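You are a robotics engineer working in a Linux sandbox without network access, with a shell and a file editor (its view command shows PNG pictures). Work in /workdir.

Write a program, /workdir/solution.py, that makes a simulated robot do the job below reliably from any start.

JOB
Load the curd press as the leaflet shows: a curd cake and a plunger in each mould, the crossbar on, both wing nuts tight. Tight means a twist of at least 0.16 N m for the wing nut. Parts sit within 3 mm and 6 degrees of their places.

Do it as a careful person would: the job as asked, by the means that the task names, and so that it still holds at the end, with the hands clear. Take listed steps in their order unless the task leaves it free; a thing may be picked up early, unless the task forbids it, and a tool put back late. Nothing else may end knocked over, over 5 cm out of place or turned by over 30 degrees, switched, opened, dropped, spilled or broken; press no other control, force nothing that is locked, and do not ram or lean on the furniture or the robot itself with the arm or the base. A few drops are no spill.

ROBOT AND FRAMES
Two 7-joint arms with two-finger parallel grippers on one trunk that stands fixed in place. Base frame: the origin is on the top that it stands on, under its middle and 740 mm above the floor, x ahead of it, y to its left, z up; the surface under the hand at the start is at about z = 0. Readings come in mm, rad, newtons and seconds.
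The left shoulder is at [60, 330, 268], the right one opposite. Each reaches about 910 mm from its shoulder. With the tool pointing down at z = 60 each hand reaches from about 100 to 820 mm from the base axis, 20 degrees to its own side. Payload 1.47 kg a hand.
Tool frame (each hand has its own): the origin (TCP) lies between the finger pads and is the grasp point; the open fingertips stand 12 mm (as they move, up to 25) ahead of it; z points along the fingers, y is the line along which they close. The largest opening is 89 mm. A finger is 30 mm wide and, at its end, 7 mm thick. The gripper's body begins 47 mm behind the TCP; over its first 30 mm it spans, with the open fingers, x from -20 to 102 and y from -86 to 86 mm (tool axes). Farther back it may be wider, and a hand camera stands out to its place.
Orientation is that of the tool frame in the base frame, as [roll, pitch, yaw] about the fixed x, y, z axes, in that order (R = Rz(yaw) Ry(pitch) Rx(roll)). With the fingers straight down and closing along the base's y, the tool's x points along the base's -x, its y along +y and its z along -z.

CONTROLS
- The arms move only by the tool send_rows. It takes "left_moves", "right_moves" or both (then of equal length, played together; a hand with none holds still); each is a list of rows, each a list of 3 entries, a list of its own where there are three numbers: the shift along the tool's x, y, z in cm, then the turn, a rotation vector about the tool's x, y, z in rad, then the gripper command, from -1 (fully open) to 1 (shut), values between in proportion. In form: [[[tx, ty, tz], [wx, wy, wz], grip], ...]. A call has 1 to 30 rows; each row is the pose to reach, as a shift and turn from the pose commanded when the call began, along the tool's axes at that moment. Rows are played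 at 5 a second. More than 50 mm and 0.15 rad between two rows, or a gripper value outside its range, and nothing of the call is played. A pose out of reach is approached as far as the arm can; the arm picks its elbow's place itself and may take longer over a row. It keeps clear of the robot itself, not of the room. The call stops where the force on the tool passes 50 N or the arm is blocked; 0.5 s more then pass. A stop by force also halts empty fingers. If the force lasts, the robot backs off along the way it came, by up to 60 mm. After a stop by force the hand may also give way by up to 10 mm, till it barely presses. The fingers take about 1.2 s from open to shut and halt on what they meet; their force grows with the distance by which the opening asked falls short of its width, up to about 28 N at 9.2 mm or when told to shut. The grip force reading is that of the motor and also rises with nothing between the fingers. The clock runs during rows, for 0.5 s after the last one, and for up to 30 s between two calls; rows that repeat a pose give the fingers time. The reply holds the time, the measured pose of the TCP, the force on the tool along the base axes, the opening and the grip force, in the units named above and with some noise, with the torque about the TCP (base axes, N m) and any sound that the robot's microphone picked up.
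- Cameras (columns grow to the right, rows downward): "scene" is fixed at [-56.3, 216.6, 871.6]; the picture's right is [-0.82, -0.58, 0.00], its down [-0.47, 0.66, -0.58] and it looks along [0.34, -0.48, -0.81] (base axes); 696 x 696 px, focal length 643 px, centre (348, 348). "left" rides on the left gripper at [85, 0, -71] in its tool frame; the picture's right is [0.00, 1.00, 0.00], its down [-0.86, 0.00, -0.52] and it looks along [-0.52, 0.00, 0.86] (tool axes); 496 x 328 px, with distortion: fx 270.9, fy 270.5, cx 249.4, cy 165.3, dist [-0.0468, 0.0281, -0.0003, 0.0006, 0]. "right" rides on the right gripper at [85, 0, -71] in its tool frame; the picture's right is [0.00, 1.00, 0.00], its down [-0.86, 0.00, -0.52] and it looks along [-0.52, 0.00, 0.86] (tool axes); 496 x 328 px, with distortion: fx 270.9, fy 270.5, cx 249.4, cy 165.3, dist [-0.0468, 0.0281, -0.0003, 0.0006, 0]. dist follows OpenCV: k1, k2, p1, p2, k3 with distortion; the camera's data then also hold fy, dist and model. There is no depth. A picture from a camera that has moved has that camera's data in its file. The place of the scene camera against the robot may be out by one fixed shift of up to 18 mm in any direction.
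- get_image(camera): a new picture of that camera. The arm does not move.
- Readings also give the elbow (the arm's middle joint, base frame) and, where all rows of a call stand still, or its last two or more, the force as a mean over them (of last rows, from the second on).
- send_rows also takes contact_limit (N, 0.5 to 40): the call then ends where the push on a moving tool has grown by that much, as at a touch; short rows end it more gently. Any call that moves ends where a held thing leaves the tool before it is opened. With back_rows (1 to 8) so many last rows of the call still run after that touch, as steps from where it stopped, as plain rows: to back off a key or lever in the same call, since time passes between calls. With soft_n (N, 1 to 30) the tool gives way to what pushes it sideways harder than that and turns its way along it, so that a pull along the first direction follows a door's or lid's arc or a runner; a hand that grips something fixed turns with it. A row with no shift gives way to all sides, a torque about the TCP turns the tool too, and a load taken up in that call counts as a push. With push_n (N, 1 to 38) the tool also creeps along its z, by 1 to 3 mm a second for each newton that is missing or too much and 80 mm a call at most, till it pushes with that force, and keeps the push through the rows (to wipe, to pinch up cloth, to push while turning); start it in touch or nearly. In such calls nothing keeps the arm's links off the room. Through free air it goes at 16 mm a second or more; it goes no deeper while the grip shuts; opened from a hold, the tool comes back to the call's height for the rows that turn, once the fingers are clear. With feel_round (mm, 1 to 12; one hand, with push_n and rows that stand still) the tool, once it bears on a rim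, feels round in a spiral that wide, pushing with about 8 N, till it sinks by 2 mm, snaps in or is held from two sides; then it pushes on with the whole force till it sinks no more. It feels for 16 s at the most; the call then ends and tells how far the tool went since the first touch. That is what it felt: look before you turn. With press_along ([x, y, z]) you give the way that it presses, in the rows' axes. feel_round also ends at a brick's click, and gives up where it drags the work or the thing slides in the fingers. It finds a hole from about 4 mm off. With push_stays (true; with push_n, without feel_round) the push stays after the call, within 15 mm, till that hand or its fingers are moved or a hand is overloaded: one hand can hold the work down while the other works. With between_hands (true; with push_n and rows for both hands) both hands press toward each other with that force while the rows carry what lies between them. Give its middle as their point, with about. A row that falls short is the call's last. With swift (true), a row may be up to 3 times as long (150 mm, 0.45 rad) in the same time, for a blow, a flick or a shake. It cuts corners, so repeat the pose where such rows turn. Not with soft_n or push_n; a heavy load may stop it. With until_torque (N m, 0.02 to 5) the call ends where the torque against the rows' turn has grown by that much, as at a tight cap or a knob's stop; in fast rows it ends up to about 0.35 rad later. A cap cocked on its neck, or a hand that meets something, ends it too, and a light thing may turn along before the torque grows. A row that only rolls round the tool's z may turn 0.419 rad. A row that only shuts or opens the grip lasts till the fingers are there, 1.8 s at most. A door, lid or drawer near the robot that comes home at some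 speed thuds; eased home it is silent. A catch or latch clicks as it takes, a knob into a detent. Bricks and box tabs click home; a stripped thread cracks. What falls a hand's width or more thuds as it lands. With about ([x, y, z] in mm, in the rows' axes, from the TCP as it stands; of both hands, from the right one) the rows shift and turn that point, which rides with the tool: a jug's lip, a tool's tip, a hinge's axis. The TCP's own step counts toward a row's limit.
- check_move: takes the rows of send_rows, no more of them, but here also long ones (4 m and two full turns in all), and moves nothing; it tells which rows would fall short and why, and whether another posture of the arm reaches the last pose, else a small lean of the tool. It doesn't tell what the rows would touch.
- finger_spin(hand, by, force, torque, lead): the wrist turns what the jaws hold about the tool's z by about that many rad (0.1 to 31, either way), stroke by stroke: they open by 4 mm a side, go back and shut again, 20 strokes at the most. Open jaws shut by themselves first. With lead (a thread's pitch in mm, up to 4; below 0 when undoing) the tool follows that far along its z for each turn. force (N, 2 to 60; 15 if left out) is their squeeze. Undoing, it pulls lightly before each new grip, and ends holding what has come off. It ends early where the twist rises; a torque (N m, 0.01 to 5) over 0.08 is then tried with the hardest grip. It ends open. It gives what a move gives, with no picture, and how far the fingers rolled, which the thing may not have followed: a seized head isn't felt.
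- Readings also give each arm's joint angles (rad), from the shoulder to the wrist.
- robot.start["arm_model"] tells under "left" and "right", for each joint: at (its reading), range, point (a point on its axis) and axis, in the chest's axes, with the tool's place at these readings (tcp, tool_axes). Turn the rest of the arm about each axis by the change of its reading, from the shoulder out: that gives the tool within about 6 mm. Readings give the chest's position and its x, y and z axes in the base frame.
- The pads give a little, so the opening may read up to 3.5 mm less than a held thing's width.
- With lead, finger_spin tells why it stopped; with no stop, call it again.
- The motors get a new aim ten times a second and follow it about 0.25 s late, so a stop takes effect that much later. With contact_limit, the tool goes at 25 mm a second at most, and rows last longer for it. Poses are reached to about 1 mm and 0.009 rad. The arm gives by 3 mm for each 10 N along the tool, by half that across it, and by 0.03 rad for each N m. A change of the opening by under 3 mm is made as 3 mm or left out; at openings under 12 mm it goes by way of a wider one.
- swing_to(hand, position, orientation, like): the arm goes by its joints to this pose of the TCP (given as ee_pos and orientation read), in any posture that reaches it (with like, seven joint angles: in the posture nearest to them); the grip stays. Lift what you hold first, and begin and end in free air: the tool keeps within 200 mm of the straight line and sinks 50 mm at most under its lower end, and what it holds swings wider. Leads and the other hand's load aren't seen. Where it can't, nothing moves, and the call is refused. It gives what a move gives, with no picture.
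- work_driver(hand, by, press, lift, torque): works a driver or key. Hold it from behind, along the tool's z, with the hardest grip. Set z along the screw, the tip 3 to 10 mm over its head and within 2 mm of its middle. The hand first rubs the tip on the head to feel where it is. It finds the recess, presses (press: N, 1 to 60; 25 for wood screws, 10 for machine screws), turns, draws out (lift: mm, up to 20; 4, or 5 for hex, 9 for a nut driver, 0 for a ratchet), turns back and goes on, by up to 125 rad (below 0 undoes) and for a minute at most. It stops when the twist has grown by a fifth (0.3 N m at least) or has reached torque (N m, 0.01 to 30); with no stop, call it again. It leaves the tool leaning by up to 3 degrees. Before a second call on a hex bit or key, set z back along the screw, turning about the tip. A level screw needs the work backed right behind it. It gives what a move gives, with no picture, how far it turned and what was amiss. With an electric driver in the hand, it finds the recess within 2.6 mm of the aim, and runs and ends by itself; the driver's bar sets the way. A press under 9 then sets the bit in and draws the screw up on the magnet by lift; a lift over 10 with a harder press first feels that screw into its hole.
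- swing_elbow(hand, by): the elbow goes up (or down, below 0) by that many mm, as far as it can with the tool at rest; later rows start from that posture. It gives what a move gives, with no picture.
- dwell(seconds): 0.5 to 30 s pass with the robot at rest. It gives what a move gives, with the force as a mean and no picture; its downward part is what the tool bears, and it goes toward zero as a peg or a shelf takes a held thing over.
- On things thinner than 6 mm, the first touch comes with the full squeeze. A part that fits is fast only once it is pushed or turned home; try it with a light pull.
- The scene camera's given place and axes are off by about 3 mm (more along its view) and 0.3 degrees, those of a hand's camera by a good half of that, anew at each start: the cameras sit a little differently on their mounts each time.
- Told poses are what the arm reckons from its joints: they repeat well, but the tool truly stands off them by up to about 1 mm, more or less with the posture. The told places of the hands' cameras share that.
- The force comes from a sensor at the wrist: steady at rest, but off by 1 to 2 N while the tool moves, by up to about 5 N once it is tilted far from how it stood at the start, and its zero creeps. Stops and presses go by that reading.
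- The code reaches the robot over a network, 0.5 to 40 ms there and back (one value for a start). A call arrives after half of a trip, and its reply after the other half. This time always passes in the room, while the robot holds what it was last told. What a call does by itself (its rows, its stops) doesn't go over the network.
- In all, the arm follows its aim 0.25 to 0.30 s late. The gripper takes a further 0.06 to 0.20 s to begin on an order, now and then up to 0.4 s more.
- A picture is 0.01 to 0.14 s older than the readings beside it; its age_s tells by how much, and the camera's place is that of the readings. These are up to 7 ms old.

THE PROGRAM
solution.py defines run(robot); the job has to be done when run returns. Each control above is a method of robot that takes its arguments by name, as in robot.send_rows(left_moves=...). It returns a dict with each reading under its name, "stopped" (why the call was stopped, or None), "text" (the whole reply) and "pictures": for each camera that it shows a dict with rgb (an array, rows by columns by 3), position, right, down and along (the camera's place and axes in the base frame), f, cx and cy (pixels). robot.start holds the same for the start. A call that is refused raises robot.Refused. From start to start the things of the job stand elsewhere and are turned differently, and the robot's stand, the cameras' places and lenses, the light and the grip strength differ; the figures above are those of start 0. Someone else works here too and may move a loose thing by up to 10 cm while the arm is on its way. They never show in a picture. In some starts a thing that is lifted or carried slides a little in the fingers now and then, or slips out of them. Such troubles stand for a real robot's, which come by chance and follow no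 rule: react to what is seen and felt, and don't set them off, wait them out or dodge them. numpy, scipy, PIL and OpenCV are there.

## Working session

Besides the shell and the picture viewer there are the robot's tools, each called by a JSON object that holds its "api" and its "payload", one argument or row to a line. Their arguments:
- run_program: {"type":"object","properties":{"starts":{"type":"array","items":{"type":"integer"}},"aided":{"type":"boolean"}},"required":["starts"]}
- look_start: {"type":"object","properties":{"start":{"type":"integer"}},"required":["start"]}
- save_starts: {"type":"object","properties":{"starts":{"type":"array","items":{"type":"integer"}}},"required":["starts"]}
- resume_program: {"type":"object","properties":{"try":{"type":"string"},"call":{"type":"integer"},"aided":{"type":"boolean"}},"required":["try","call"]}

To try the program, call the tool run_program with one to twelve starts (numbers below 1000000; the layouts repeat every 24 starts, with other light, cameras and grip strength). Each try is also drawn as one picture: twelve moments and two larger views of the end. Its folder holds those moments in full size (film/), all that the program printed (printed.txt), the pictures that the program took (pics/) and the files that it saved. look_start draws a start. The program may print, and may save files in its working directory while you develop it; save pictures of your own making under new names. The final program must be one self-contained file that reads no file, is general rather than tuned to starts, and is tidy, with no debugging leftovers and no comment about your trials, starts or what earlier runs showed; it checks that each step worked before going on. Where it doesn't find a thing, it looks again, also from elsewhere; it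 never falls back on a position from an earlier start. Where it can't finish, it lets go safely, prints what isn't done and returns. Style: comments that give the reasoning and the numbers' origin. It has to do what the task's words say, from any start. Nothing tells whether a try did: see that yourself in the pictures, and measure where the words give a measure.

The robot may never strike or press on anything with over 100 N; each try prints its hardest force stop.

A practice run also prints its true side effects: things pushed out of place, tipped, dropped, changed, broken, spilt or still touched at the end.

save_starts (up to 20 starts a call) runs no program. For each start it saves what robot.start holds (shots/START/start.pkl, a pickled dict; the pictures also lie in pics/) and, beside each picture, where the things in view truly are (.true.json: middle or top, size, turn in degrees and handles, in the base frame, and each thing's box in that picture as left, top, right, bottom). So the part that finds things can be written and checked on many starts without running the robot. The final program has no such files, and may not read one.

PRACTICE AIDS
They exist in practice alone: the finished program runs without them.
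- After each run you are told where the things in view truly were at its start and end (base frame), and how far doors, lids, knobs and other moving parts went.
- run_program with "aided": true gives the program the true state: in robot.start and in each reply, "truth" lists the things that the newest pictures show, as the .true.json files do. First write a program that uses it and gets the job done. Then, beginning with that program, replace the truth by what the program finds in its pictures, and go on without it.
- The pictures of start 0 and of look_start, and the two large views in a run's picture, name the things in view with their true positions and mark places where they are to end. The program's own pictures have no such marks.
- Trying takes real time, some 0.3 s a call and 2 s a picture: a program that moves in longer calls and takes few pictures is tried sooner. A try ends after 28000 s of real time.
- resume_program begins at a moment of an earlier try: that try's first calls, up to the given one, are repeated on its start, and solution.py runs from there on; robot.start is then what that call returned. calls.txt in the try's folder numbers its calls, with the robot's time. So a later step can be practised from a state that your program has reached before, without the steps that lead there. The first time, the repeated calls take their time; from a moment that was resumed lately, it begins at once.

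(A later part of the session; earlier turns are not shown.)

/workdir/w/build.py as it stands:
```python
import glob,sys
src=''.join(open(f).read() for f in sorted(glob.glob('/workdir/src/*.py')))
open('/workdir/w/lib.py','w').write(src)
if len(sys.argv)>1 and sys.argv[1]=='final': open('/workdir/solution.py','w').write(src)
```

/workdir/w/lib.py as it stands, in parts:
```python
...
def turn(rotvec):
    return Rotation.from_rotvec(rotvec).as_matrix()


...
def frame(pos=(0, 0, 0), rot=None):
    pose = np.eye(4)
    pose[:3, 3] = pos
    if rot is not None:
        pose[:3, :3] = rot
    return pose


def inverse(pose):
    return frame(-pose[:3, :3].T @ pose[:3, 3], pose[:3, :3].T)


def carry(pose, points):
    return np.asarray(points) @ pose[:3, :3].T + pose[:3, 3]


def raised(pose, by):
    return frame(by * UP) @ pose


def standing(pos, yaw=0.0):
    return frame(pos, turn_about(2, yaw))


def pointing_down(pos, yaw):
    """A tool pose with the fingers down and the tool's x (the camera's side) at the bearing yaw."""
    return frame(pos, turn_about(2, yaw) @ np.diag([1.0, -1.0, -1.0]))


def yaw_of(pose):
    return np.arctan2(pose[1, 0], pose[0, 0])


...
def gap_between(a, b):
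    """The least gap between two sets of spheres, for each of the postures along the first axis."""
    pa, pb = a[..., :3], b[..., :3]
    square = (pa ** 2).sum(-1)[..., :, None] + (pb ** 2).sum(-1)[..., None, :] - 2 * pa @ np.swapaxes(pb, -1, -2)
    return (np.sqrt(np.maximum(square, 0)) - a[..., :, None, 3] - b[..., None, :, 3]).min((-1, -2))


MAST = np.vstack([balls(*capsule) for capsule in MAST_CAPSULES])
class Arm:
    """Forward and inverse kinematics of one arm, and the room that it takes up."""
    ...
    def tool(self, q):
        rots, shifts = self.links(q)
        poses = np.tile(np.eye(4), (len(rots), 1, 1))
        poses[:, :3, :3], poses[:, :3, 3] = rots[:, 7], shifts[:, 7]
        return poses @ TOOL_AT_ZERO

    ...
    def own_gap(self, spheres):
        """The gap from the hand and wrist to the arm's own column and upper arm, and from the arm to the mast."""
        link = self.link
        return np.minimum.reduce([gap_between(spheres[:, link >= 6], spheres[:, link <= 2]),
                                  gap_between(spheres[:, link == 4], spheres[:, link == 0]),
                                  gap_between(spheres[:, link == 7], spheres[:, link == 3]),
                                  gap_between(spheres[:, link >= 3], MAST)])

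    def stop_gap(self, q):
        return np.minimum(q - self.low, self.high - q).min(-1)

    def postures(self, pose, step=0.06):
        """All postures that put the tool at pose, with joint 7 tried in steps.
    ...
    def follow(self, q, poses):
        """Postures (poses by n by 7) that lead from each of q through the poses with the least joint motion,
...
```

{"api": "run_program", "payload": {
  "starts": [1],
  "aided": true
}}

```text
start 1: the program ran to its end; ended at 77 s after 47 calls; force stops 0; side effects: none; picture: runs/007_start1/film.png
truly, at the start (base frame, mm): curd press base middle [225.0, -255.0, 75.0], turned -90.0 degrees; slotted curd mould middle [218.0, -450.0, 41.0], turned 0.0 degrees; curd cake middle [332.0, -84.0, 31.0], turned 167.0 degrees; wooden plunger middle [218.0, -548.0, 36.0], turned 0.0 degrees; slotted curd mould middle [321.0, -429.0, 41.0], turned -97.0 degrees; curd cake middle [295.0, 68.0, 31.0], turned 48.0 degrees; wooden plunger middle [312.0, -548.0, 36.0], turned 0.0 degrees; press crossbar middle [157.0, 17.0, 27.0], turned -89.0 degrees; wing nut middle [221.0, 74.0, 21.0], turned -122.0 degrees; wing nut middle [218.0, -13.0, 21.0], turned -89.0 degrees; curd press leaflet middle [516.0, -255.0, 133.0], turned -92.0 degrees; cream dairy board middle [233.0, 19.0, 9.0], turned -179.0 degrees; red painted board middle [265.0, -500.0, 5.0], turned 0.0 degrees
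truly, at the end (base frame, mm): curd press base middle [225.0, -255.0, 75.0], turned -90.0 degrees; slotted curd mould middle [218.0, -450.0, 41.0], turned 0.0 degrees; curd cake middle [332.0, -84.0, 31.0], turned 167.0 degrees; wooden plunger middle [218.0, -548.0, 36.0], turned 0.0 degrees; slotted curd mould middle [321.0, -429.0, 41.0], turned -97.0 degrees; curd cake middle [295.0, 68.0, 31.0], turned 48.0 degrees; wooden plunger middle [312.0, -548.0, 36.0], turned 0.0 degrees; press crossbar middle [157.0, 17.0, 27.0], turned -89.0 degrees; wing nut middle [221.0, 74.0, 21.0], turned -122.0 degrees; wing nut middle [218.0, -13.0, 21.0], turned -89.0 degrees; curd press leaflet middle [516.0, -255.0, 133.0], turned -92.0 degrees; red painted board middle [265.0, -500.0, 5.0], turned 0.0 degrees; cream dairy board middle [233.0, 19.0, 9.0], turned -179.0 degrees
  0.29  2.44  0.23  1.64  2.81] 31.9 None [-0.3  0.   0.1]
  z 60 yaw 180.0 x 258.0 the arm would meet the robot's body 5.0 mygap [20.57] [-0.35 -0.79  0.58  3.15  0.58  0.78  2.78] [ True]
  z 170 yaw 180.0 x 228.0 the arm would meet the robot's body 6.0 mygap [-0.63] [-0.39 -1.29  0.35  3.01  0.34  1.42  2.8 ] [ True]
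  rows got [-0.46 -1.16  0.35  2.85  0.32  1.44  2.78] pred [-0.45 -1.16  0.34  2.85  0.31  1.44  2.79] 34.5
like [-1.02 -0.52  0.63  2.13 -2.84 -1.45  2.65] got [-1.03 -0.53  0.63  2.13 -2.84 -1.45  2.63] 40.8 None [-0.6 -0.6  0.3]
  z 60 yaw 0.0 x 198.0 the arm would meet the robot's body 6.0 mygap [-14.1] [-0.97 -0.4   0.71  2.92 -2.66 -0.59  2.43] [ True]
  z 170 yaw 0.0 x 186.0 the arm would meet the robot's body 6.0 mygap [-20.24] [-0.86 -0.77  0.47  2.79 -2.78 -1.09  2.45] [ True]
  rows got [-1.03 -0.61  0.67  2.53 -2.74 -1.15  2.52] pred [-0.96 -0.59  0.63  2.53 -2.77 -1.14  2.56] 43.4
like [-1.01 -0.52  0.63  2.13 -2.84 -1.45  1.87] got [-1.02 -0.52  0.63  2.13 -2.84 -1.46  1.86] 46.3 None [-0.2  0.4  0.1]
  z 60 yaw 45.0 x 192.0 the arm would meet the robot's body 6.0 mygap [-17.46] [-0.95 -0.42  0.68  2.94 -2.66 -0.6   1.64] [ True]
  z 170 yaw 45.0 x 192.0 the arm would meet the robot's body 4.0 mygap [-36.99] [-0.86 -0.74  0.48  2.78 -2.78 -1.08  1.68] [ True]
  rows got [-0.96 -0.59  0.62  2.53 -2.77 -1.13  1.78] pred [-0.96 -0.58  0.63  2.52 -2.78 -1.13  1.78] 48.9
like [ 0.99 -0.51 -0.61  2.13  2.85 -1.45  2.05] got [ 0.93 -0.49 -0.59  2.12  2.88 -1.44  2.01] 58.2 None [ 0.2 -0.3 -0.1]
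  z 60 yaw 90.0 x 216.0 the arm would meet the robot's body 4.0 mygap [20.19] [ 0.94 -0.3  -0.75  2.84  2.75 -0.56  2.12] [ True]
  z 170 yaw 90.0 x 210.0 the arm would meet the robot's body 7.0 mygap [12.67] [ 0.82 -0.65 -0.5   2.72  2.8  -1.03  2.16] [ True]
  rows got [ 0.86 -0.55 -0.57  2.52  2.82 -1.12  2.08] pred [ 0.88 -0.55 -0.58  2.52  2.82 -1.12  2.08] 60.9
refused [-1.   -0.51  0.62  2.13 -2.85 -1.45  0.31] it found no way there; nothing moved
like [-0.99 -0.51  0.61  2.13 -2.85 -1.45 -0.47] got [-0.95 -0.5   0.59  2.13 -2.87 -1.45 -0.45] 72.4 None [-0.2 -0.3  0. ]
  z 60 yaw 180.0 x 234.0 the arm would meet the robot's body 8.0 mygap [14.12] [-1.01 -0.24  0.86  2.78 -2.79 -0.55 -0.47] [ True]
  z 170 yaw 180.0 x 234.0 the arm would meet the robot's body 5.0 mygap [-19.03] [-0.86 -0.56  0.58  2.65 -2.79 -1.   -0.55] [ True]
  rows got [-0.63 -0.49  0.44  2.51 -2.92 -1.08 -0.35] pred [-0.89 -0.56  0.59  2.52 -2.81 -1.12 -0.52] 75.4
```

```bash
cd /workdir; head -20 runs/007_start1/printed.txt
```

```text
like [ 0.01 -0.9  -0.01  2.45 -0.    1.59  0.01] got [ 0.01 -0.9  -0.    2.45 -0.    1.59  0.  ] 4.7 None [-0.2 -0.2 -0.4]
  z 60 yaw 0.0 x 216.0 joint 2, 4 at its end (1 is at the shoulder) 8.0 mygap [-4.02] [ 0.   -1.16 -0.01  3.32 -0.01  0.98  0.  ] [ True]
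  z 170 yaw 0.0 x 180.0 the arm would meet the robot's body 8.0 mygap [6.86] [ 0.   -1.57 -0.    3.09 -0.    1.63  0.  ] [ True]
  rows got [ 0.01 -1.1  -0.    2.87 -0.    1.37  0.01] pred [ 0.01 -1.1  -0.    2.87 -0.    1.37  0.  ] 7.3
like [ 0.02 -0.9  -0.01  2.45 -0.01  1.59 -0.77] got [ 0.04 -0.9  -0.02  2.44 -0.02  1.59 -0.77] 10.2 None [0.3 0.  0.3]
  z 60 yaw 45.0 x 216.0 joint 2, 4 at its end (1 is at the shoulder) 8.0 mygap [-3.83] [ 0.01 -1.16 -0.04  3.32 -0.04  0.98 -0.77] [ True]
  z 170 yaw 45.0 x 174.0 the arm would meet the robot's body 8.0 mygap [5.4] [ 0.02 -1.62 -0.02  3.09 -0.02  1.67 -0.76] [ True]
  rows got [ 0.04 -1.1  -0.03  2.87 -0.03  1.37 -0.76] pred [ 0.03 -1.1  -0.02  2.87 -0.02  1.37 -0.76] 12.9
like [ 0.03 -0.9  -0.02  2.45 -0.01  1.59 -1.55] got [ 0.02 -0.9  -0.01  2.45 -0.01  1.59 -1.56] 15.9 None [-0.2  0.1 -0.1]
  z 60 yaw 90.0 x 216.0 joint 2, 4 at its end (1 is at the shoulder) 8.0 mygap [-3.93] [ 0.01 -1.16 -0.02  3.32 -0.02  0.98 -1.56] [ True]
  z 170 yaw 90.0 x 204.0 the arm would meet the robot's body 5.0 mygap [8.12] [ 0.01 -1.4  -0.01  3.06 -0.01  1.48 -1.56] [ True]
  rows got [ 0.02 -1.1  -0.02  2.87 -0.01  1.37 -1.55] pred [ 0.02 -1.1  -0.01  2.87 -0.01  1.37 -1.56] 18.5
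like [ 0.04 -0.9  -0.02  2.45 -0.02  1.59 -2.33] got [ 0.06 -0.9  -0.04  2.45 -0.03  1.59 -2.32] 21.4 None [-0.1  0.   0. ]
  z 60 yaw 135.0 x 216.0 joint 2, 4 at its end (1 is at the shoulder) 8.0 mygap [-3.64] [ 0.02 -1.16 -0.06  3.32 -0.07  0.98 -2.32] [ True]
  z 170 yaw 135.0 x 180.0 the arm would meet the robot's body 6.0 mygap [-18.8] [ 0.04 -1.58 -0.03  3.09 -0.03  1.63 -2.32] [ True]
  rows got [ 0.05 -1.1  -0.04  2.87 -0.04  1.37 -2.31] pred [ 0.05 -1.1  -0.04  2.87 -0.04  1.37 -2.32] 24.0
like [-0.49 -0.95  0.28  2.44  0.22  1.64  2.83] got [-0.52 -0.96  0.29  2.44  0.23  1.64  2.81] 31.9 None [-0.3  0.   0.1]
  z 60 yaw 180.0 x 258.0 the arm would meet the robot's body 5.0 mygap [20.57] [-0.35 -0.79  0.58  3.15  0.58  0.78  2.78] [ True]
  z 170 yaw 180.0 x 228.0 the arm would meet the robot's body 6.0 mygap [-0.63] [-0.39 -1.29  0.35  3.01  0.34  1.42  2.8 ] [ True]
  rows got [-0.46 -1.16  0.35  2.85  0.32  1.44  2.78] pred [-0.45 -1.16  0.34  2.85  0.31  1.44  2.79] 34.5
```

```bash
cd /workdir; cat > src/f_motion.py <<'EOF'


# ---------------------------------------------------------------- moving the arms

SIDES = ("left", "right")
WIDE_OPEN = 89.6      # the opening that the command -1 stands for; it is linear down to 0 at +1
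OWN_GAP = 20          # the robot halts a row at about this gap in the sphere model
CRUISE_FLOOR = 170    # between places, hands and loads stay above the press's posts (150 high)
UNSEEN_FLOOR = 300    # and elbows stay above whatever stands round the work place


class Trouble(Exception):
    """A step did not work out; it may be tried again."""


class Motion:
    """Sends the arms about, and keeps the latest readings."""

    def __init__(self, robot):
        self.robot = robot
        self.now = dict(robot.start)
        self.arms = {side: Arm(side, robot.start) for side in SIDES}
        self.opening = {side: WIDE_OPEN for side in SIDES}
        self.load = {side: np.zeros((0, 4)) for side in SIDES}   # spheres round what is held, in tool axes
        self.tall = []                                           # solids that stand above the cruise floor
        self.random = np.random.default_rng(0)

    def call(self, control, **arguments):
        reply = getattr(self.robot, control)(**arguments)
        self.now.update(reply)
        return reply

    def pose(self, side):
        return frame(self.now[side + "_ee_pos"], Rotation.from_euler("xyz", self.now[side + "_orientation"]).as_matrix())

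    def joints(self, side):
        return np.array(self.now[side + "_joint angles"], float)

    def width(self, side):
        return self.now[side + "_gripper_width"]

    def force(self, side):
        return np.array(self.now[side + "_contact_force"], float)

    # ---- rows

    def rows(self, side, poses):
        """Rows that lead through poses; they count from where the tool is."""
        back = inverse(self.pose(side))
        grip = float(np.clip(1 - 2 * self.opening[side] / WIDE_OPEN, -1, 1))
        return [[((back @ pose)[:3, 3] / 10).tolist(), Rotation.from_matrix((back @ pose)[:3, :3]).as_rotvec().tolist(), grip]
                for pose in poses]

    def play(self, side, poses, **options):
        return self.call("send_rows", **{side + "_moves": self.rows(side, poses)}, **options)

    def in_reach(self, side, poses):
        return "short" not in self.robot.check_move(**{side + "_moves": self.rows(side, poses)})["text"]

    def line(self, side, goal, stride=20, **options):
        """Go straight to goal, by stride mm a row."""
        poses = between(self.pose(side), goal, stride)
        for first in range(0, len(poses), 30):
            reply = self.play(side, poses[first:first + 30], **options)
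            if reply["stopped"]:
                break
        return reply

    def go(self, side, goal, stride=20):
        """A straight move through free air, which has to arrive."""
        reply = self.line(side, goal, stride)
        if reply["stopped"] or np.linalg.norm(self.pose(side)[:3, 3] - goal[:3, 3]) > 3:
            raise Trouble(f"the {side} hand did not get through ({reply['stopped'] or 'out of reach'})")

    def settle(self, side, goal):
        """As go, and then take out what the arm fell short by."""
        for _ in range(3):
            self.go(side, goal)
            miss = inverse(goal) @ self.pose(side)
            if np.linalg.norm(miss[:3, 3]) < 0.25 and Rotation.from_matrix(miss[:3, :3]).magnitude() < 0.002:
                break

    def grip(self, side, opening):
        self.opening[side] = min(opening, WIDE_OPEN)
        return self.play(side, [self.pose(side)])

    # ---- swings

    def slack(self, side, q, cruising=True):
        """By how much the postures q beat the wanted gaps; below 0 they don't."""
        arm, other = self.arms[side], SIDES[side == "left"]
        spheres = arm.spheres(q)
        bottom = spheres[..., 2] - spheres[..., 3]
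        outer = spheres[:, arm.link >= 7]
        if cruising and len(self.load[side]):
            tools = arm.tool(q)
            held = np.einsum("nij,sj->nsi", tools[:, :3, :3], self.load[side][:, :3]) + tools[:, None, :3, 3]
            held = np.concatenate([held, np.broadcast_to(self.load[side][:, 3:], held.shape[:2] + (1,))], -1)
            outer = np.concatenate([outer, held], 1)
        checked = np.concatenate([spheres[:, (arm.link >= 3) & (arm.link < 7)], outer[:, :None if cruising else 0]], 1)
        gaps = [arm.own_gap(spheres) - OWN_GAP, 500 * (arm.stop_gap(q) - 0.04),
                gap_between(spheres[:, arm.link >= 3], self.arms[other].spheres(self.joints(other))[0]) - 50,
                bottom[:, (arm.link == 3) | (arm.link == 4)].min(1) - UNSEEN_FLOOR,
                (checked[..., 2] - checked[..., 3]).min(1) - CRUISE_FLOOR]
        if cruising:
            gaps.append(gap_between(outer, spheres[:, arm.link <= 2]) - OWN_GAP)
            gaps.append(gap_between(outer, MAST) - OWN_GAP)
        gaps += [(solid.distance(checked[..., :3]) - checked[..., 3]).min(1) - 25 for solid in self.tall]
        return np.minimum.reduce(gaps)

    def hop_is_clear(self, side, a, b, least):
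        q = np.linspace(a, b, int(abs(b - a).max() / 0.06) + 2)
        return self.slack(side, q[len(q) // 2][None])[0] >= least and self.slack(side, q).min() >= least

    def route(self, side, goal):
        """Postures that lead to goal by straight hops in joint space: two trees that grow toward each other."""
        arm, start = self.arms[side], self.joints(side)
        least = min(0, self.slack(side, np.array([start, goal])).min()) - 2
        if self.hop_is_clear(side, start, goal, least):
            return [goal]
        trees = [[[start]], [[goal]]]
        for attempt in range(1500):
            grown, other = trees[attempt % 2], trees[1 - attempt % 2]
            aim = start + self.random.random(7) * (goal - start) + self.random.normal(0, 0.25 + attempt / 1000, 7)
            aim = np.clip(aim, arm.low + 0.1, arm.high - 0.1)
            branch = min(grown, key=lambda path: np.linalg.norm(path[-1] - aim))
            aim = branch[-1] + (aim - branch[-1]) * min(1, 1.0 / np.linalg.norm(aim - branch[-1]))
            if not self.hop_is_clear(side, branch[-1], aim, least):
                continue
            grown.append(branch + [aim])
            partner = min(other, key=lambda path: np.linalg.norm(path[-1] - aim))
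            if self.hop_is_clear(side, aim, partner[-1], least):
                path = (grown[-1] + partner[::-1])[::-1 if attempt % 2 else 1]
                short, at = [], 0
                while at < len(path) - 1:
                    at = next(i for i in range(len(path) - 1, at, -1)
                              if i == at + 1 or self.hop_is_clear(side, path[at], path[i], least))
                    short.append(path[at])
                return short
        raise Trouble(f"no clear way for the {side} arm")

    def swing(self, side, goal):
        """Take the arm to the posture goal, in hops short enough for swing_to to go straight."""
        for corner in self.route(side, goal):
            start = self.joints(side)
            for q in np.linspace(start, corner, int(abs(corner - start).max() / 1.2) + 2)[1:]:
                pose = self.arms[side].tool(q)[0]
                try:
                    reply = self.call("swing_to", hand=side, position=pose[:3, 3].tolist(), like=q.tolist(),
                                      orientation=Rotation.from_matrix(pose[:3, :3]).as_euler("xyz").tolist())
                except self.robot.Refused as refusal:
                    raise Trouble(f"the {side} arm would not swing ({refusal})")
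                if reply["stopped"]:
                    raise Trouble(f"the {side} arm was stopped ({reply['stopped']})")

    def ways(self, side, poses):
        """The postures at poses[0] from which rows get through all of poses, with a cost for tight ones."""
        arm = self.arms[side]
        q = arm.postures(poses[-1], 0.12)
        if len(q):
            q = q[self.slack(side, q, len(poses) == 1) >= 0]
        if not len(q):
            return q, np.zeros(0)
        path, arrived = arm.follow(q, poses[::-1])
        slack = np.minimum.reduce([self.slack(side, postures, False) for postures in path] + [self.slack(side, path[-1])])
        good = arrived & (slack >= 0)
        room = np.min([arm.own_gap(arm.spheres(postures)) for postures in path[[0, -1]]], 0) - OWN_GAP
        cost = np.maximum(0, 25 - room) / 8 + 8 * np.maximum(0, 0.3 - arm.stop_gap(path).min(0))
        return path[-1][good], cost[good]


def between(start, goal, stride):
    """Poses on the straight way to goal, at most stride mm and 0.1 rad apart."""
    step = inverse(start) @ goal
    rotvec = Rotation.from_matrix(step[:3, :3]).as_rotvec()
    count = int(max(np.linalg.norm(step[:3, 3]) / stride, np.linalg.norm(rotvec) / 0.1)) + 1
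    return [start @ frame(step[:3, 3] * k / count, turn(rotvec * k / count)) for k in range(1, count + 1)]


def effort(a, b):
    """The joint motion between postures; the last joint's counts less, as it only rolls the hand."""
    return np.linalg.norm((a - b) * [1, 1, 1, 1, 1, 1, 0.5], axis=-1)
EOF
cat > src/c_things.py <<'EOF'


class Solid:
    """An upright prism over a rectangle with rounded corners (a cylinder, if they are fully round)."""

    def __init__(self, pose, half_x, half_y, bottom, top, corner=0):
        self.back = inverse(pose @ frame((0, 0, (bottom + top) / 2)))
        self.half, self.corner = np.array([half_x - corner, half_y - corner, (top - bottom) / 2]), corner

    def distance(self, points):
        out = abs(carry(self.back, points)) - self.half
        flat = np.hypot(*np.moveaxis(np.maximum(out[..., :2], 0), -1, 0)) + np.minimum(out[..., :2].max(-1), 0) - self.corner
        return np.hypot(np.maximum(flat, 0), np.maximum(out[..., 2], 0)) + np.minimum(np.maximum(flat, out[..., 2]), 0)
EOF
python3 w/build.py
cat > w/rec.py <<'EOF'
import pickle, time, numpy as np
class Rec:
    """dev wrapper: logs every call and reply"""
    def __init__(self, robot):
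        self._r=robot; self.start=robot.start; self.Refused=robot.Refused; self.f=open('log.pkl','wb'); self.n=0
        self.truth=robot.start.get('truth'); self.tag=''
        pickle.dump(('start',{},dict(robot.start),''),self.f)
    def __getattr__(self,name):
        def call(**kw):
            self.n+=1
            try: r=getattr(self._r,name)(**kw)
            except self.Refused as e:
                pickle.dump((name,kw,{'refused':str(e)},self.tag),self.f); self.f.flush(); raise
            if r.get('truth') is not None: self.truth=r['truth']
            pickle.dump((name,kw,r,self.tag),self.f); self.f.flush()
            return r
        return call
def load(path):
    out=[]
    with open(path+'/log.pkl','rb') as f:
        while True:
            try: out.append(pickle.load(f))
            except EOFError: return out
EOF
cat > solution.py <<'EOF'
import sys,re,time; sys.path.insert(0,'/workdir/w')
from lib import *
from rec import Rec
np.set_printoptions(precision=2,suppress=True,linewidth=200)
def run(robot):
    robot=Rec(robot); M=Motion(robot)
    for s in SIDES:
        p=M.pose(s); M.go(s,raised(p,max(0,350-p[2,3])),40)
    def reach(side,posesets):
        best=None
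        for poses in posesets:
            q,c=M.ways(side,poses)
            if len(q):
                c=c+effort(q,M.joints(side)); i=c.argmin()
                if best is None or c[i]<best[0]: best=(c[i],q[i],poses)
        if best is None: print('unreachable',side,posesets[0][-1][:3,3]); return None
        try: M.swing(side,best[1])
        except Trouble as e: print(e); return None
        return best[2]
    def view(c,yaw,lean):
        R=pointing_down((0,0,0),yaw)[:3,:3]@turn([0,lean,0])
        return frame(np.array(c)-R@[85,0,-71],R)
    robot.tag='survey'
    reach('left',[[pointing_down((300,300,400),np.pi)]])
    for side,ys in (('right',(-520,-220)),('left',(380,80))):
        for y in ys:
            t=time.time()
            if reach(side,[[view((270,y,480),yw,0.45)] for yw in (np.pi/2,-np.pi/2)]): robot.get_image(camera=side)
            print(side,y,M.joints(side),M.now['clock'],time.time()-t)
        reach(side,[[pointing_down((300,330 if side=='left' else -500,400),yw)] for yw in (0,np.pi)])
    seen={}
    for e in [robot.start['truth']]+[robot.truth]:
        for t in e: seen[(t['name'],tuple(t['centre']))]=t
    things=list(seen.values())
    lf=[t for t in things if 'leaflet' in t['name']]
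    if lf: M.tall=[Solid(standing(lf[0]['centre'],np.radians(lf[0]['yaw'])),210,60,-133,133)]
    done=set()
    for t in things:
        n=t['name'].split()[-1]
        if n not in ('base','mould','cake','plunger','crossbar','nut'): continue
        c=np.array(t['centre']); side='left' if c[1]>-380 else 'right'
        other=SIDES[side=='left']
        if abs(M.pose(other)[1,3])<300 : reach(other,[[pointing_down((300,330 if other=='left' else -500,400),yw)] for yw in (0,np.pi)])
        robot.tag=n
        top=t['foot_top_z'][1]
        if n=='base':
            for yw in np.radians([0,90,180,270]):
                if reach(side,[[view((c[0]+60*np.cos(yw),c[1]+60*np.sin(yw),300),yw,0.25)]]): robot.get_image(camera=side)
            continue
        ps=reach(side,[[pointing_down((c[0],c[1],z),yw) for z in (200,165,130)] for yw in np.radians(np.arange(0,360,45))])
        if ps:
            robot.get_image(camera=side)
            if abs(c[1]-[x for x in things if 'base' in x['name']][0]['centre'][1])>200:
                M.go(side,pointing_down((c[0],c[1],top+50),yaw_of(ps[0]))); robot.get_image(camera=side); M.go(side,ps[0])
        print(n,c,M.joints(side),M.now['clock'])
EOF
```

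```text
(no output)
```

{"api": "run_program", "payload": {
  "starts": [9],
  "aided": true
}}

```text
start 9: the program ran to its end; ended at 65 s after 56 calls; force stops 0; side effects: none; picture: runs/008_start9/film.png
truly, at the start (base frame, mm): curd press base middle [197.0, -243.0, 75.0], turned -90.0 degrees; slotted curd mould middle [174.0, -425.0, 38.0], turned -163.0 degrees; curd cake middle [346.0, -366.0, 21.0], turned 177.0 degrees; wooden plunger middle [218.0, -548.0, 36.0], turned 0.0 degrees; slotted curd mould middle [312.0, -450.0, 41.0], turned 0.0 degrees; curd cake middle [290.0, 53.0, 31.0], turned 167.0 degrees; wooden plunger middle [312.0, -548.0, 36.0], turned 0.0 degrees; press crossbar middle [154.0, 20.0, 27.0], turned -90.0 degrees; wing nut middle [219.0, 90.0, 21.0], turned -51.0 degrees; wing nut middle [247.0, -6.0, 21.0], turned -162.0 degrees; red painted board middle [265.0, -500.0, 5.0], turned 0.0 degrees; curd press leaflet middle [523.0, -249.0, 133.0], turned -96.0 degrees; cream dairy board middle [230.0, 20.0, 9.0], turned 180.0 degrees
truly, at the end (base frame, mm): curd press base middle [197.0, -243.0, 75.0], turned -90.0 degrees; slotted curd mould middle [174.0, -425.0, 38.0], turned -163.0 degrees; curd cake middle [346.0, -366.0, 21.0], turned 177.0 degrees; wooden plunger middle [218.0, -548.0, 36.0], turned 0.0 degrees; slotted curd mould middle [312.0, -450.0, 41.0], turned 0.0 degrees; curd cake middle [290.0, 53.0, 31.0], turned 167.0 degrees; wooden plunger middle [312.0, -548.0, 36.0], turned 0.0 degrees; press crossbar middle [154.0, 20.0, 27.0], turned -90.0 degrees; wing nut middle [219.0, 90.0, 21.0], turned -51.0 degrees; wing nut middle [247.0, -6.0, 21.0], turned -162.0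 degrees; cream dairy board middle [230.0, 20.0, 9.0], turned 180.0 degrees; red painted board middle [265.0, -500.0, 5.0], turned 0.0 degrees; curd press leaflet middle [523.0, -249.0, 133.0], turned -96.0 degrees
truly, parts that move: noodle machine crank turns from 0 (shut) to 360 (open) degrees: 0 at the start, 0 to 0 on the way, 0 at the end
right -520 [-0.56 -0.94  0.2   2.42 -0.24  1.47  1.14] 6.2 2.5168869495391846
right -220 [-0.43 -0.87  0.81  2.05  0.15  1.85  1.75] 8.5 2.3232693672180176
left 380 [ 0.4  -0.93 -0.67  2.17 -0.07  1.8  -1.63] 12.8 2.7523725032806396
left 80 [ 0.66 -0.85 -0.12  2.4   0.29  1.35 -1.03] 14.4 1.9002900123596191
unreachable left [ 192.21 -243.    210.18]
unreachable left [ 197.   -247.79  210.18]
unreachable left [ 201.79 -243.    210.18]
unreachable left [ 197.   -238.21  210.18]
mould [ 174. -425.   38.] [ 0.68 -0.99 -0.68  2.72  2.57 -1.34 -2.73] 27.1
unreachable left [ 346. -366.  130.]
cake [ 346. -366.   21.] [ 0.33 -0.78 -0.18  2.17 -0.12  1.74  0.18] 27.1
plunger [ 218. -548.   36.] [ 0.79 -0.88 -1.13  2.37  2.34 -1.35 -2.27] 31.8
mould [ 312. -450.   41.] [ 1.25 -0.75 -1.18  2.31  2.42 -1.26 -1.91] 36.1
cake [290.  53.  31.] [ 0.68 -0.35  0.18  2.47  0.07  1.02  0.03] 41.3
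plunger [ 312. -548.   36.] [ 1.22 -0.84 -1.35  2.13  2.29 -1.35 -2.15] 48.3
crossbar [154.  20.  27.] [ 0.87 -0.5   0.36  2.57  0.21  1.06  1.1 ] 54.7
nut [219.  90.  21.] [ 0.81 -0.63  0.16  2.68  0.11  1.09  0.89] 60.3
nut [247.  -6.  21.] [ 0.76 -0.27  0.28  2.39  0.09  1.01  0.99] 65.5
```

```bash
cd /workdir; cat > w/sheet.py <<'EOF'
import sys,cv2,numpy as np; sys.path.insert(0,'/workdir/w')
from rec import load
import glob
def pics(path):
    out=[]
    for i,(n,kw,r,tag) in enumerate(load(path)):
        if n=='get_image':
            for c,p in r['pictures'].items(): out.append((i,tag,c,p))
    return out
if __name__=='__main__':
    P=pics(sys.argv[1]); 
    if len(sys.argv)>2: P=[P[int(i)] for i in sys.argv[2].split(',')]
    S=float(sys.argv[3]) if len(sys.argv)>3 else 1
    n=int(4/S); ims=[]
    for k,(i,tag,c,p) in enumerate(P):
        im=cv2.resize(p['rgb'][...,::-1],(int(496*S),int(328*S)),interpolation=cv2.INTER_CUBIC); cv2.putText(im,f'{k} #{i} {tag} {c}',(3,14),0,0.5,(0,255,255),1); ims.append(im)
    while len(ims)%n: ims.append(ims[0]*0)
    cv2.imwrite('/workdir/w/a.png',np.vstack([np.hstack(ims[i:i+n]) for i in range(0,len(ims),n)]))
EOF
python3 w/sheet.py runs/008_start9
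```

```text
(no output)
```

View /workdir/w/a.png

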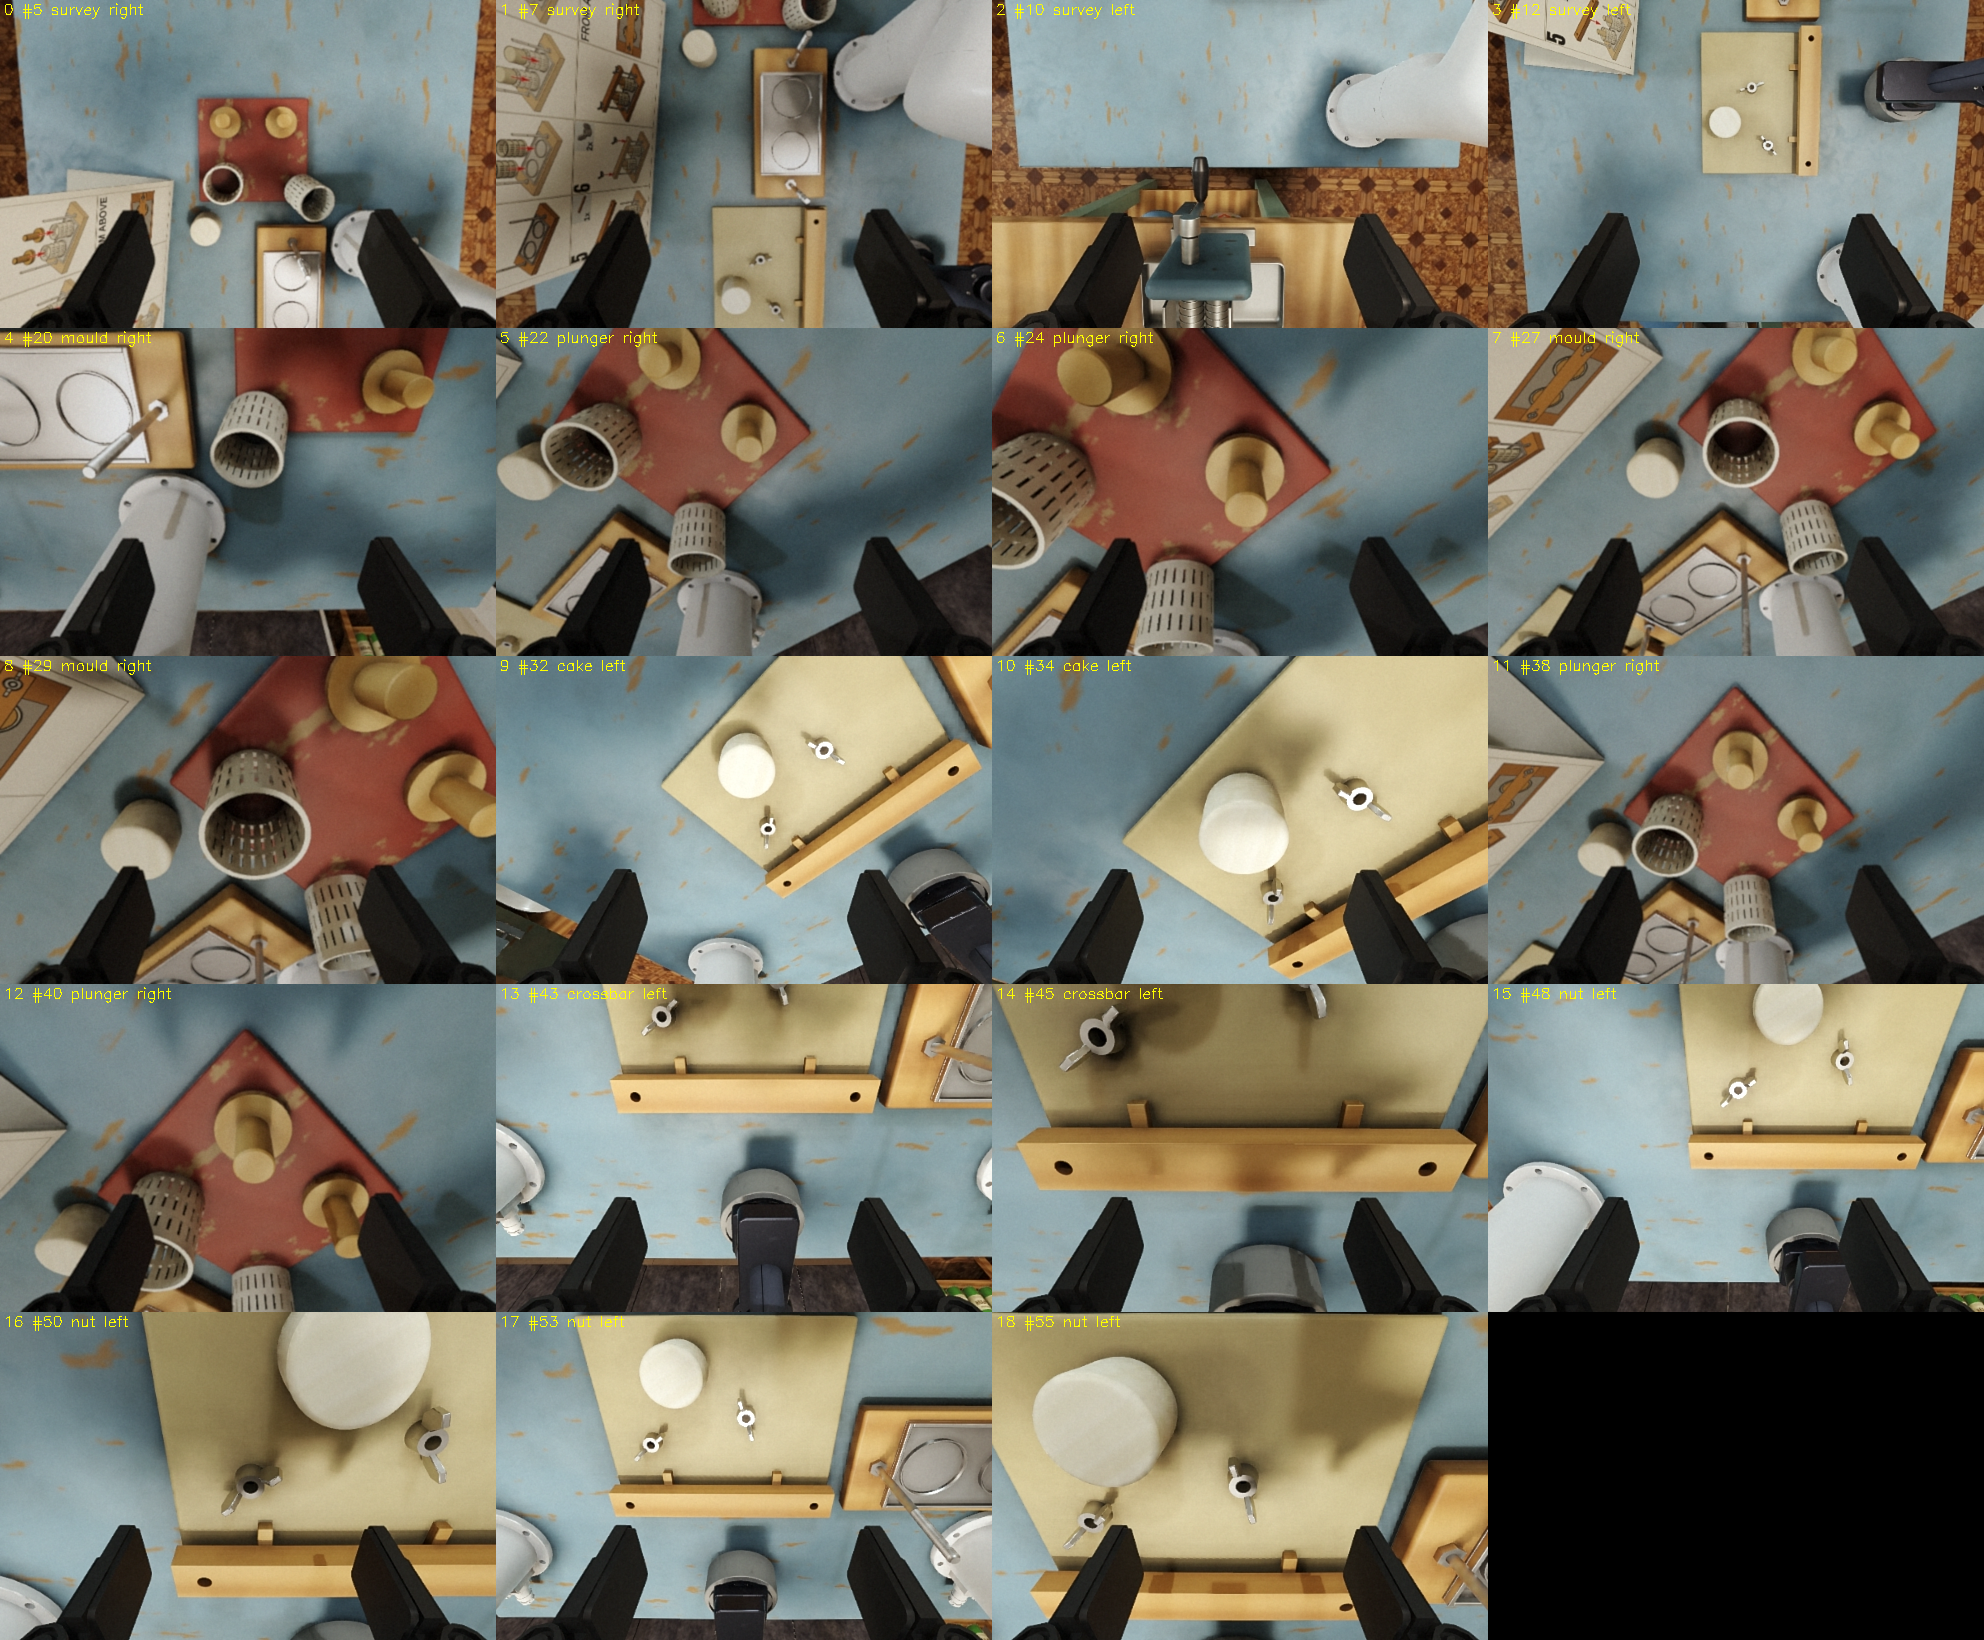

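```bash
cd /workdir; python3 - <<'EOF'
import re
s=open('src/f_motion.py').read()
s=s.replace("""                gap_between(spheres[:, arm.link >= 3], self.arms[other].spheres(self.joints(other))[0]) - 50,
""","""                gap_between(spheres[:, arm.link >= 3], self.arms[other].spheres(self.joints(other))[0]) - OWN_GAP,
""")
open('src/f_motion.py','w').write(s)
EOF
python3 w/build.py
cat > w/dev.py <<'EOF'
import sys,re,time; sys.path.insert(0,'/workdir/w')
from lib import *
from rec import Rec
np.set_printoptions(precision=2,suppress=True,linewidth=200)
def reach(M,side,posesets):
    best=None
    for poses in posesets:
        q,c=M.ways(side,poses)
        if len(q):
            c=c+effort(q,M.joints(side)); i=c.argmin()
            if best is None or c[i]<best[0]: best=(c[i],q[i],poses)
    if best is None: print('unreachable',side,posesets[0][-1][:3,3]); return None
    try: M.swing(side,best[1])
    except Trouble as e: print(e); return None
    return best[2]
def view(c,yaw,lean):
    R=pointing_down((0,0,0),yaw)[:3,:3]@turn([0,lean,0])
    return frame(np.array(c)-R@[85,0,-71],R)
def park(M,side):
    return reach(M,side,[[pointing_down((250,330 if side=='left' else -620,400),yw)] for yw in (0,np.pi/2,np.pi,-np.pi/2)])
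EOF
cat > solution.py <<'EOF'
import sys; sys.path.insert(0,'/workdir/w')
from dev import *
def run(robot):
    robot=Rec(robot); M=Motion(robot)
    for s in SIDES:
        p=M.pose(s); M.go(s,raised(p,max(0,350-p[2,3])),40)
    robot.tag='survey'
    park(M,'left')
    seen={}
    def note():
        for t in robot.truth: seen[(t['name'],tuple(t['centre']))]=t
    note()
    for side,ys in (('right',(-520,-320,-120)),('left',(380,180,-20))):
        for y in ys:
            if reach(M,side,[[view((270,y,480),yw,0.45)] for yw in (np.pi/2,-np.pi/2)]): robot.get_image(camera=side); note()
        park(M,side)
    things=list(seen.values())
    lf=[t for t in things if 'leaflet' in t['name']]
    if lf: M.tall=[Solid(standing(lf[0]['centre'],np.radians(lf[0]['yaw'])),210,50,-133,133)]
    base=[x for x in things if 'base' in x['name']][0]; c=base['centre']
    for side in SIDES:
        robot.tag='base'
        for yw in np.radians([0,60,120,180,240,300]):
            if reach(M,side,[[pointing_down((c[0]-20*np.cos(yw),c[1]-20*np.sin(yw),215),yw)]]): robot.get_image(camera=side)
        for t in things:
            n=t['name'].split()[-1]; p=np.array(t['centre']); top=t['foot_top_z'][1]
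            if n not in ('mould','cake','plunger','crossbar','nut') or (p[1]>c[1])!=(side=='left'): continue
            robot.tag=n
            near=min(np.linalg.norm(p[:2]-c[:2]-s*105*np.array([np.cos(np.radians(base['yaw'])),np.sin(np.radians(base['yaw']))])) for s in (1,-1))<125
            low=top+45 if not near else 130
            ps=reach(M,side,[[pointing_down((p[0],p[1],z),yw) for z in (200,150,low)] for yw in np.radians(np.arange(0,360,45))])
            if ps:
                robot.get_image(camera=side)
                if not near:
                    try: M.go(side,ps[-1]); robot.get_image(camera=side); M.go(side,ps[0])
                    except Trouble as e: print(e)
        park(M,side)
EOF
```

```text
(no output)
```

{"api": "run_program", "payload": {
  "starts": [1,7,16],
  "aided": true
}}

```text
start 1: the program crashed; ended at 50 s after 44 calls; force stops 0; side effects: none; picture: runs/009_start1/film.png
truly, at the start (base frame, mm): curd press base middle [225.0, -255.0, 75.0], turned -90.0 degrees; slotted curd mould middle [218.0, -450.0, 41.0], turned 0.0 degrees; curd cake middle [332.0, -84.0, 31.0], turned 167.0 degrees; wooden plunger middle [218.0, -548.0, 36.0], turned 0.0 degrees; slotted curd mould middle [321.0, -429.0, 41.0], turned -97.0 degrees; curd cake middle [295.0, 68.0, 31.0], turned 48.0 degrees; wooden plunger middle [312.0, -548.0, 36.0], turned 0.0 degrees; press crossbar middle [157.0, 17.0, 27.0], turned -89.0 degrees; wing nut middle [221.0, 74.0, 21.0], turned -122.0 degrees; wing nut middle [218.0, -13.0, 21.0], turned -89.0 degrees; curd press leaflet middle [516.0, -255.0, 133.0], turned -92.0 degrees; cream dairy board middle [233.0, 19.0, 9.0], turned -179.0 degrees; red painted board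 middle [265.0, -500.0, 5.0], turned 0.0 degrees
truly, at the end (base frame, mm): curd press base middle [225.0, -255.0, 75.0], turned -90.0 degrees; slotted curd mould middle [218.0, -450.0, 41.0], turned 0.0 degrees; wooden plunger middle [218.0, -548.0, 36.0], turned 0.0 degrees; slotted curd mould middle [321.0, -429.0, 41.0], turned -97.0 degrees; curd cake middle [295.0, 68.0, 31.0], turned 48.0 degrees; wooden plunger middle [312.0, -548.0, 36.0], turned 0.0 degrees; press crossbar middle [157.0, 17.0, 27.0], turned -89.0 degrees; wing nut middle [221.0, 74.0, 21.0], turned -122.0 degrees; wing nut middle [218.0, -13.0, 21.0], turned -89.0 degrees; cream dairy board middle [233.0, 19.0, 9.0], turned -179.0 degrees; curd press leaflet middle [516.0, -255.0, 133.0], turned -92.0 degrees; red painted board middle [265.0, -500.0, 5.0], turned 0.0 degrees
truly, parts that move: noodle machine crank turns from 0 (shut) to 360 (open) degrees: 0 at the start, 0 to 0 on the way, 0 at the end
unreachable left [ 205. -255.  215.]
unreachable left [ 215.   -272.32  215.  ]
unreachable left [ 235.   -272.32  215.  ]
unreachable left [ 245. -255.  215.]
unreachable left [ 235.   -237.68  215.  ]
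unreachable left [ 215.   -237.68  215.  ]
Traceback (most recent call last):
  File "solution.py", line 26, in run
    n=t['name'].split()[-1]; p=np.array(t['centre']); top=t['foot_top_z'][1]
                                                          ~^^^^^^^^^^^^^^
KeyError: 'foot_top_z'

start 7: the program ran to its end; ended at 121 s after 100 calls; force stops 0; side effects: none; picture: runs/009_start7/film.png
truly, at the start (base frame, mm): curd press base middle [187.0, 164.0, 75.0], turned 23.0 degrees; slotted curd mould middle [218.0, -50.0, 41.0], turned 0.0 degrees; curd cake middle [352.0, 336.0, 27.0], turned 56.0 degrees; wooden plunger middle [213.0, -158.0, 36.0], turned -54.0 degrees; slotted curd mould middle [312.0, -50.0, 41.0], turned 0.0 degrees; curd cake middle [274.0, 464.0, 31.0], turned 155.0 degrees; wooden plunger middle [312.0, -148.0, 36.0], turned 0.0 degrees; press crossbar middle [158.0, 421.0, 27.0], turned -89.0 degrees; wing nut middle [217.0, 500.0, 21.0], turned -89.0 degrees; wing nut middle [218.0, 390.0, 21.0], turned -89.0 degrees; noodle machine crank middle [324.0, 944.0, 187.0], turned to 0.0 degrees (shut 0.0, open 360.0); noodle tray middle [310.0, 1000.0, 113.0], turned 0.0 degrees; cream dairy board middle [234.0, 422.0, 9.0], turned -179.0 degrees; red painted board middle [265.0, -100.0, 5.0], turned 0.0 degrees
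truly, at the end (base frame, mm): curd press base middle [187.0, 164.0, 75.0], turned 23.0 degrees; slotted curd mould middle [218.0, -50.0, 41.0], turned 0.0 degrees; curd cake middle [352.0, 336.0, 27.0], turned 56.0 degrees; wooden plunger middle [213.0, -158.0, 36.0], turned -54.0 degrees; slotted curd mould middle [312.0, -50.0, 41.0], turned 0.0 degrees; curd cake middle [274.0, 464.0, 31.0], turned 155.0 degrees; wooden plunger middle [312.0, -148.0, 36.0], turned 0.0 degrees; press crossbar middle [158.0, 421.0, 27.0], turned -89.0 degrees; wing nut middle [217.0, 500.0, 21.0], turned -89.0 degrees; wing nut middle [218.0, 390.0, 21.0], turned -89.0 degrees; cream dairy board middle [234.0, 422.0, 9.0], turned -179.0 degrees
truly, parts that move: noodle machine crank turns from 0 (shut) to 360 (open) degrees: 0 at the start, 0 to 0 on the way, 0 at the end
unreachable right [177.   146.68 215.  ]
unreachable right [197.   181.32 215.  ]

start 16: the program crashed; ended at 48 s after 45 calls; force stops 0; side effects: none; picture: runs/009_start16/film.png
truly, at the start (base frame, mm): curd press base middle [161.0, -164.0, 75.0], turned 3.0 degrees; slotted curd mould middle [184.0, -391.0, 41.0], turned -3.0 degrees; curd cake middle [167.0, -55.0, 28.0], turned -80.0 degrees; wooden plunger middle [179.0, -489.0, 36.0], turned -3.0 degrees; slotted curd mould middle [276.0, -371.0, 41.0], turned 56.0 degrees; curd cake middle [207.0, 89.0, 31.0], turned 97.0 degrees; wooden plunger middle [257.0, -477.0, 36.0], turned 177.0 degrees; press crossbar middle [90.0, 77.0, 27.0], turned -90.0 degrees; wing nut middle [146.0, 125.0, 21.0], turned 3.0 degrees; wing nut middle [143.0, 52.0, 21.0], turned -7.0 degrees; curd press leaflet middle [465.0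, -223.0, 133.0], turned -94.0 degrees; cream dairy board middle [166.0, 77.0, 9.0], turned 180.0 degrees; red painted board middle [229.0, -444.0, 5.0], turned -3.0 degrees
truly, at the end (base frame, mm): curd press base middle [161.0, -164.0, 75.0], turned 3.0 degrees; slotted curd mould middle [184.0, -391.0, 41.0], turned -3.0 degrees; curd cake middle [167.0, -55.0, 28.0], turned -80.0 degrees; wooden plunger middle [179.0, -489.0, 36.0], turned -3.0 degrees; slotted curd mould middle [276.0, -371.0, 41.0], turned 56.0 degrees; curd cake middle [207.0, 89.0, 31.0], turned 97.0 degrees; wooden plunger middle [257.0, -477.0, 36.0], turned 177.0 degrees; press crossbar middle [90.0, 77.0, 27.0], turned -90.0 degrees; wing nut middle [146.0, 125.0, 21.0], turned 3.0 degrees; wing nut middle [143.0, 52.0, 21.0], turned -7.0 degrees; cream dairy board middle [166.0, 77.0, 9.0], turned 180.0 degrees; curd press leaflet middle [465.0, -223.0, 133.0], turned -94.0 degrees; red painted board middle [229.0, -444.0, 5.0], turned -3.0 degrees
truly, parts that move: noodle machine crank turns from 0 (shut) to 360 (open) degrees: 0 at the start, 0 to 0 on the way, 0 at the end
unreachable left [ 141. -164.  215.]
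unreachable left [ 151.   -181.32  215.  ]
unreachable left [ 171.   -181.32  215.  ]
unreachable left [ 181. -164.  215.]
unreachable left [ 171.   -146.68  215.  ]
Traceback (most recent call last):
  File "solution.py", line 26, in run
    n=t['name'].split()[-1]; p=np.array(t['centre']); top=t['foot_top_z'][1]
                                                          ~^^^^^^^^^^^^^^
KeyError: 'foot_top_z'
```

```bash
cd /workdir; python3 w/sheet.py runs/009_start7; python3 - <<'EOF'
import sys; sys.path.insert(0,'w')
from sheet import *
print([(k,i,t,c) for k,(i,t,c,p) in enumerate(pics('runs/009_start7'))])
EOF
python3 w/sheet.py runs/009_start7 6,9,19,21,23,25 2
```

```text
[(0, 5, 'survey', 'right'), (1, 7, 'survey', 'right'), (2, 9, 'survey', 'right'), (3, 12, 'survey', 'left'), (4, 14, 'survey', 'left'), (5, 16, 'survey', 'left'), (6, 20, 'base', 'left'), (7, 22, 'base', 'left'), (8, 24, 'base', 'left'), (9, 30, 'base', 'left'), (10, 32, 'base', 'left'), (11, 34, 'base', 'left'), (12, 36, 'cake', 'left'), (13, 38, 'cake', 'left'), (14, 41, 'cake', 'left'), (15, 43, 'cake', 'left'), (16, 48, 'crossbar', 'left'), (17, 50, 'crossbar', 'left'), (18, 53, 'nut', 'left'), (19, 55, 'nut', 'left'), (20, 58, 'nut', 'left'), (21, 60, 'nut', 'left'), (22, 67, 'base', 'right'), (23, 71, 'base', 'right'), (24, 74, 'base', 'right'), (25, 79, 'base', 'right'), (26, 81, 'mould', 'right'), (27, 83, 'mould', 'right'), (28, 86, 'plunger', 'right'), (29, 88, 'plunger', 'right'), (30, 91, 'mould', 'right'), (31, 93, 'mould', 'right'), (32, 96, 'plunger', 'right'), (33, 98, 'plunger', 'right')]
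```

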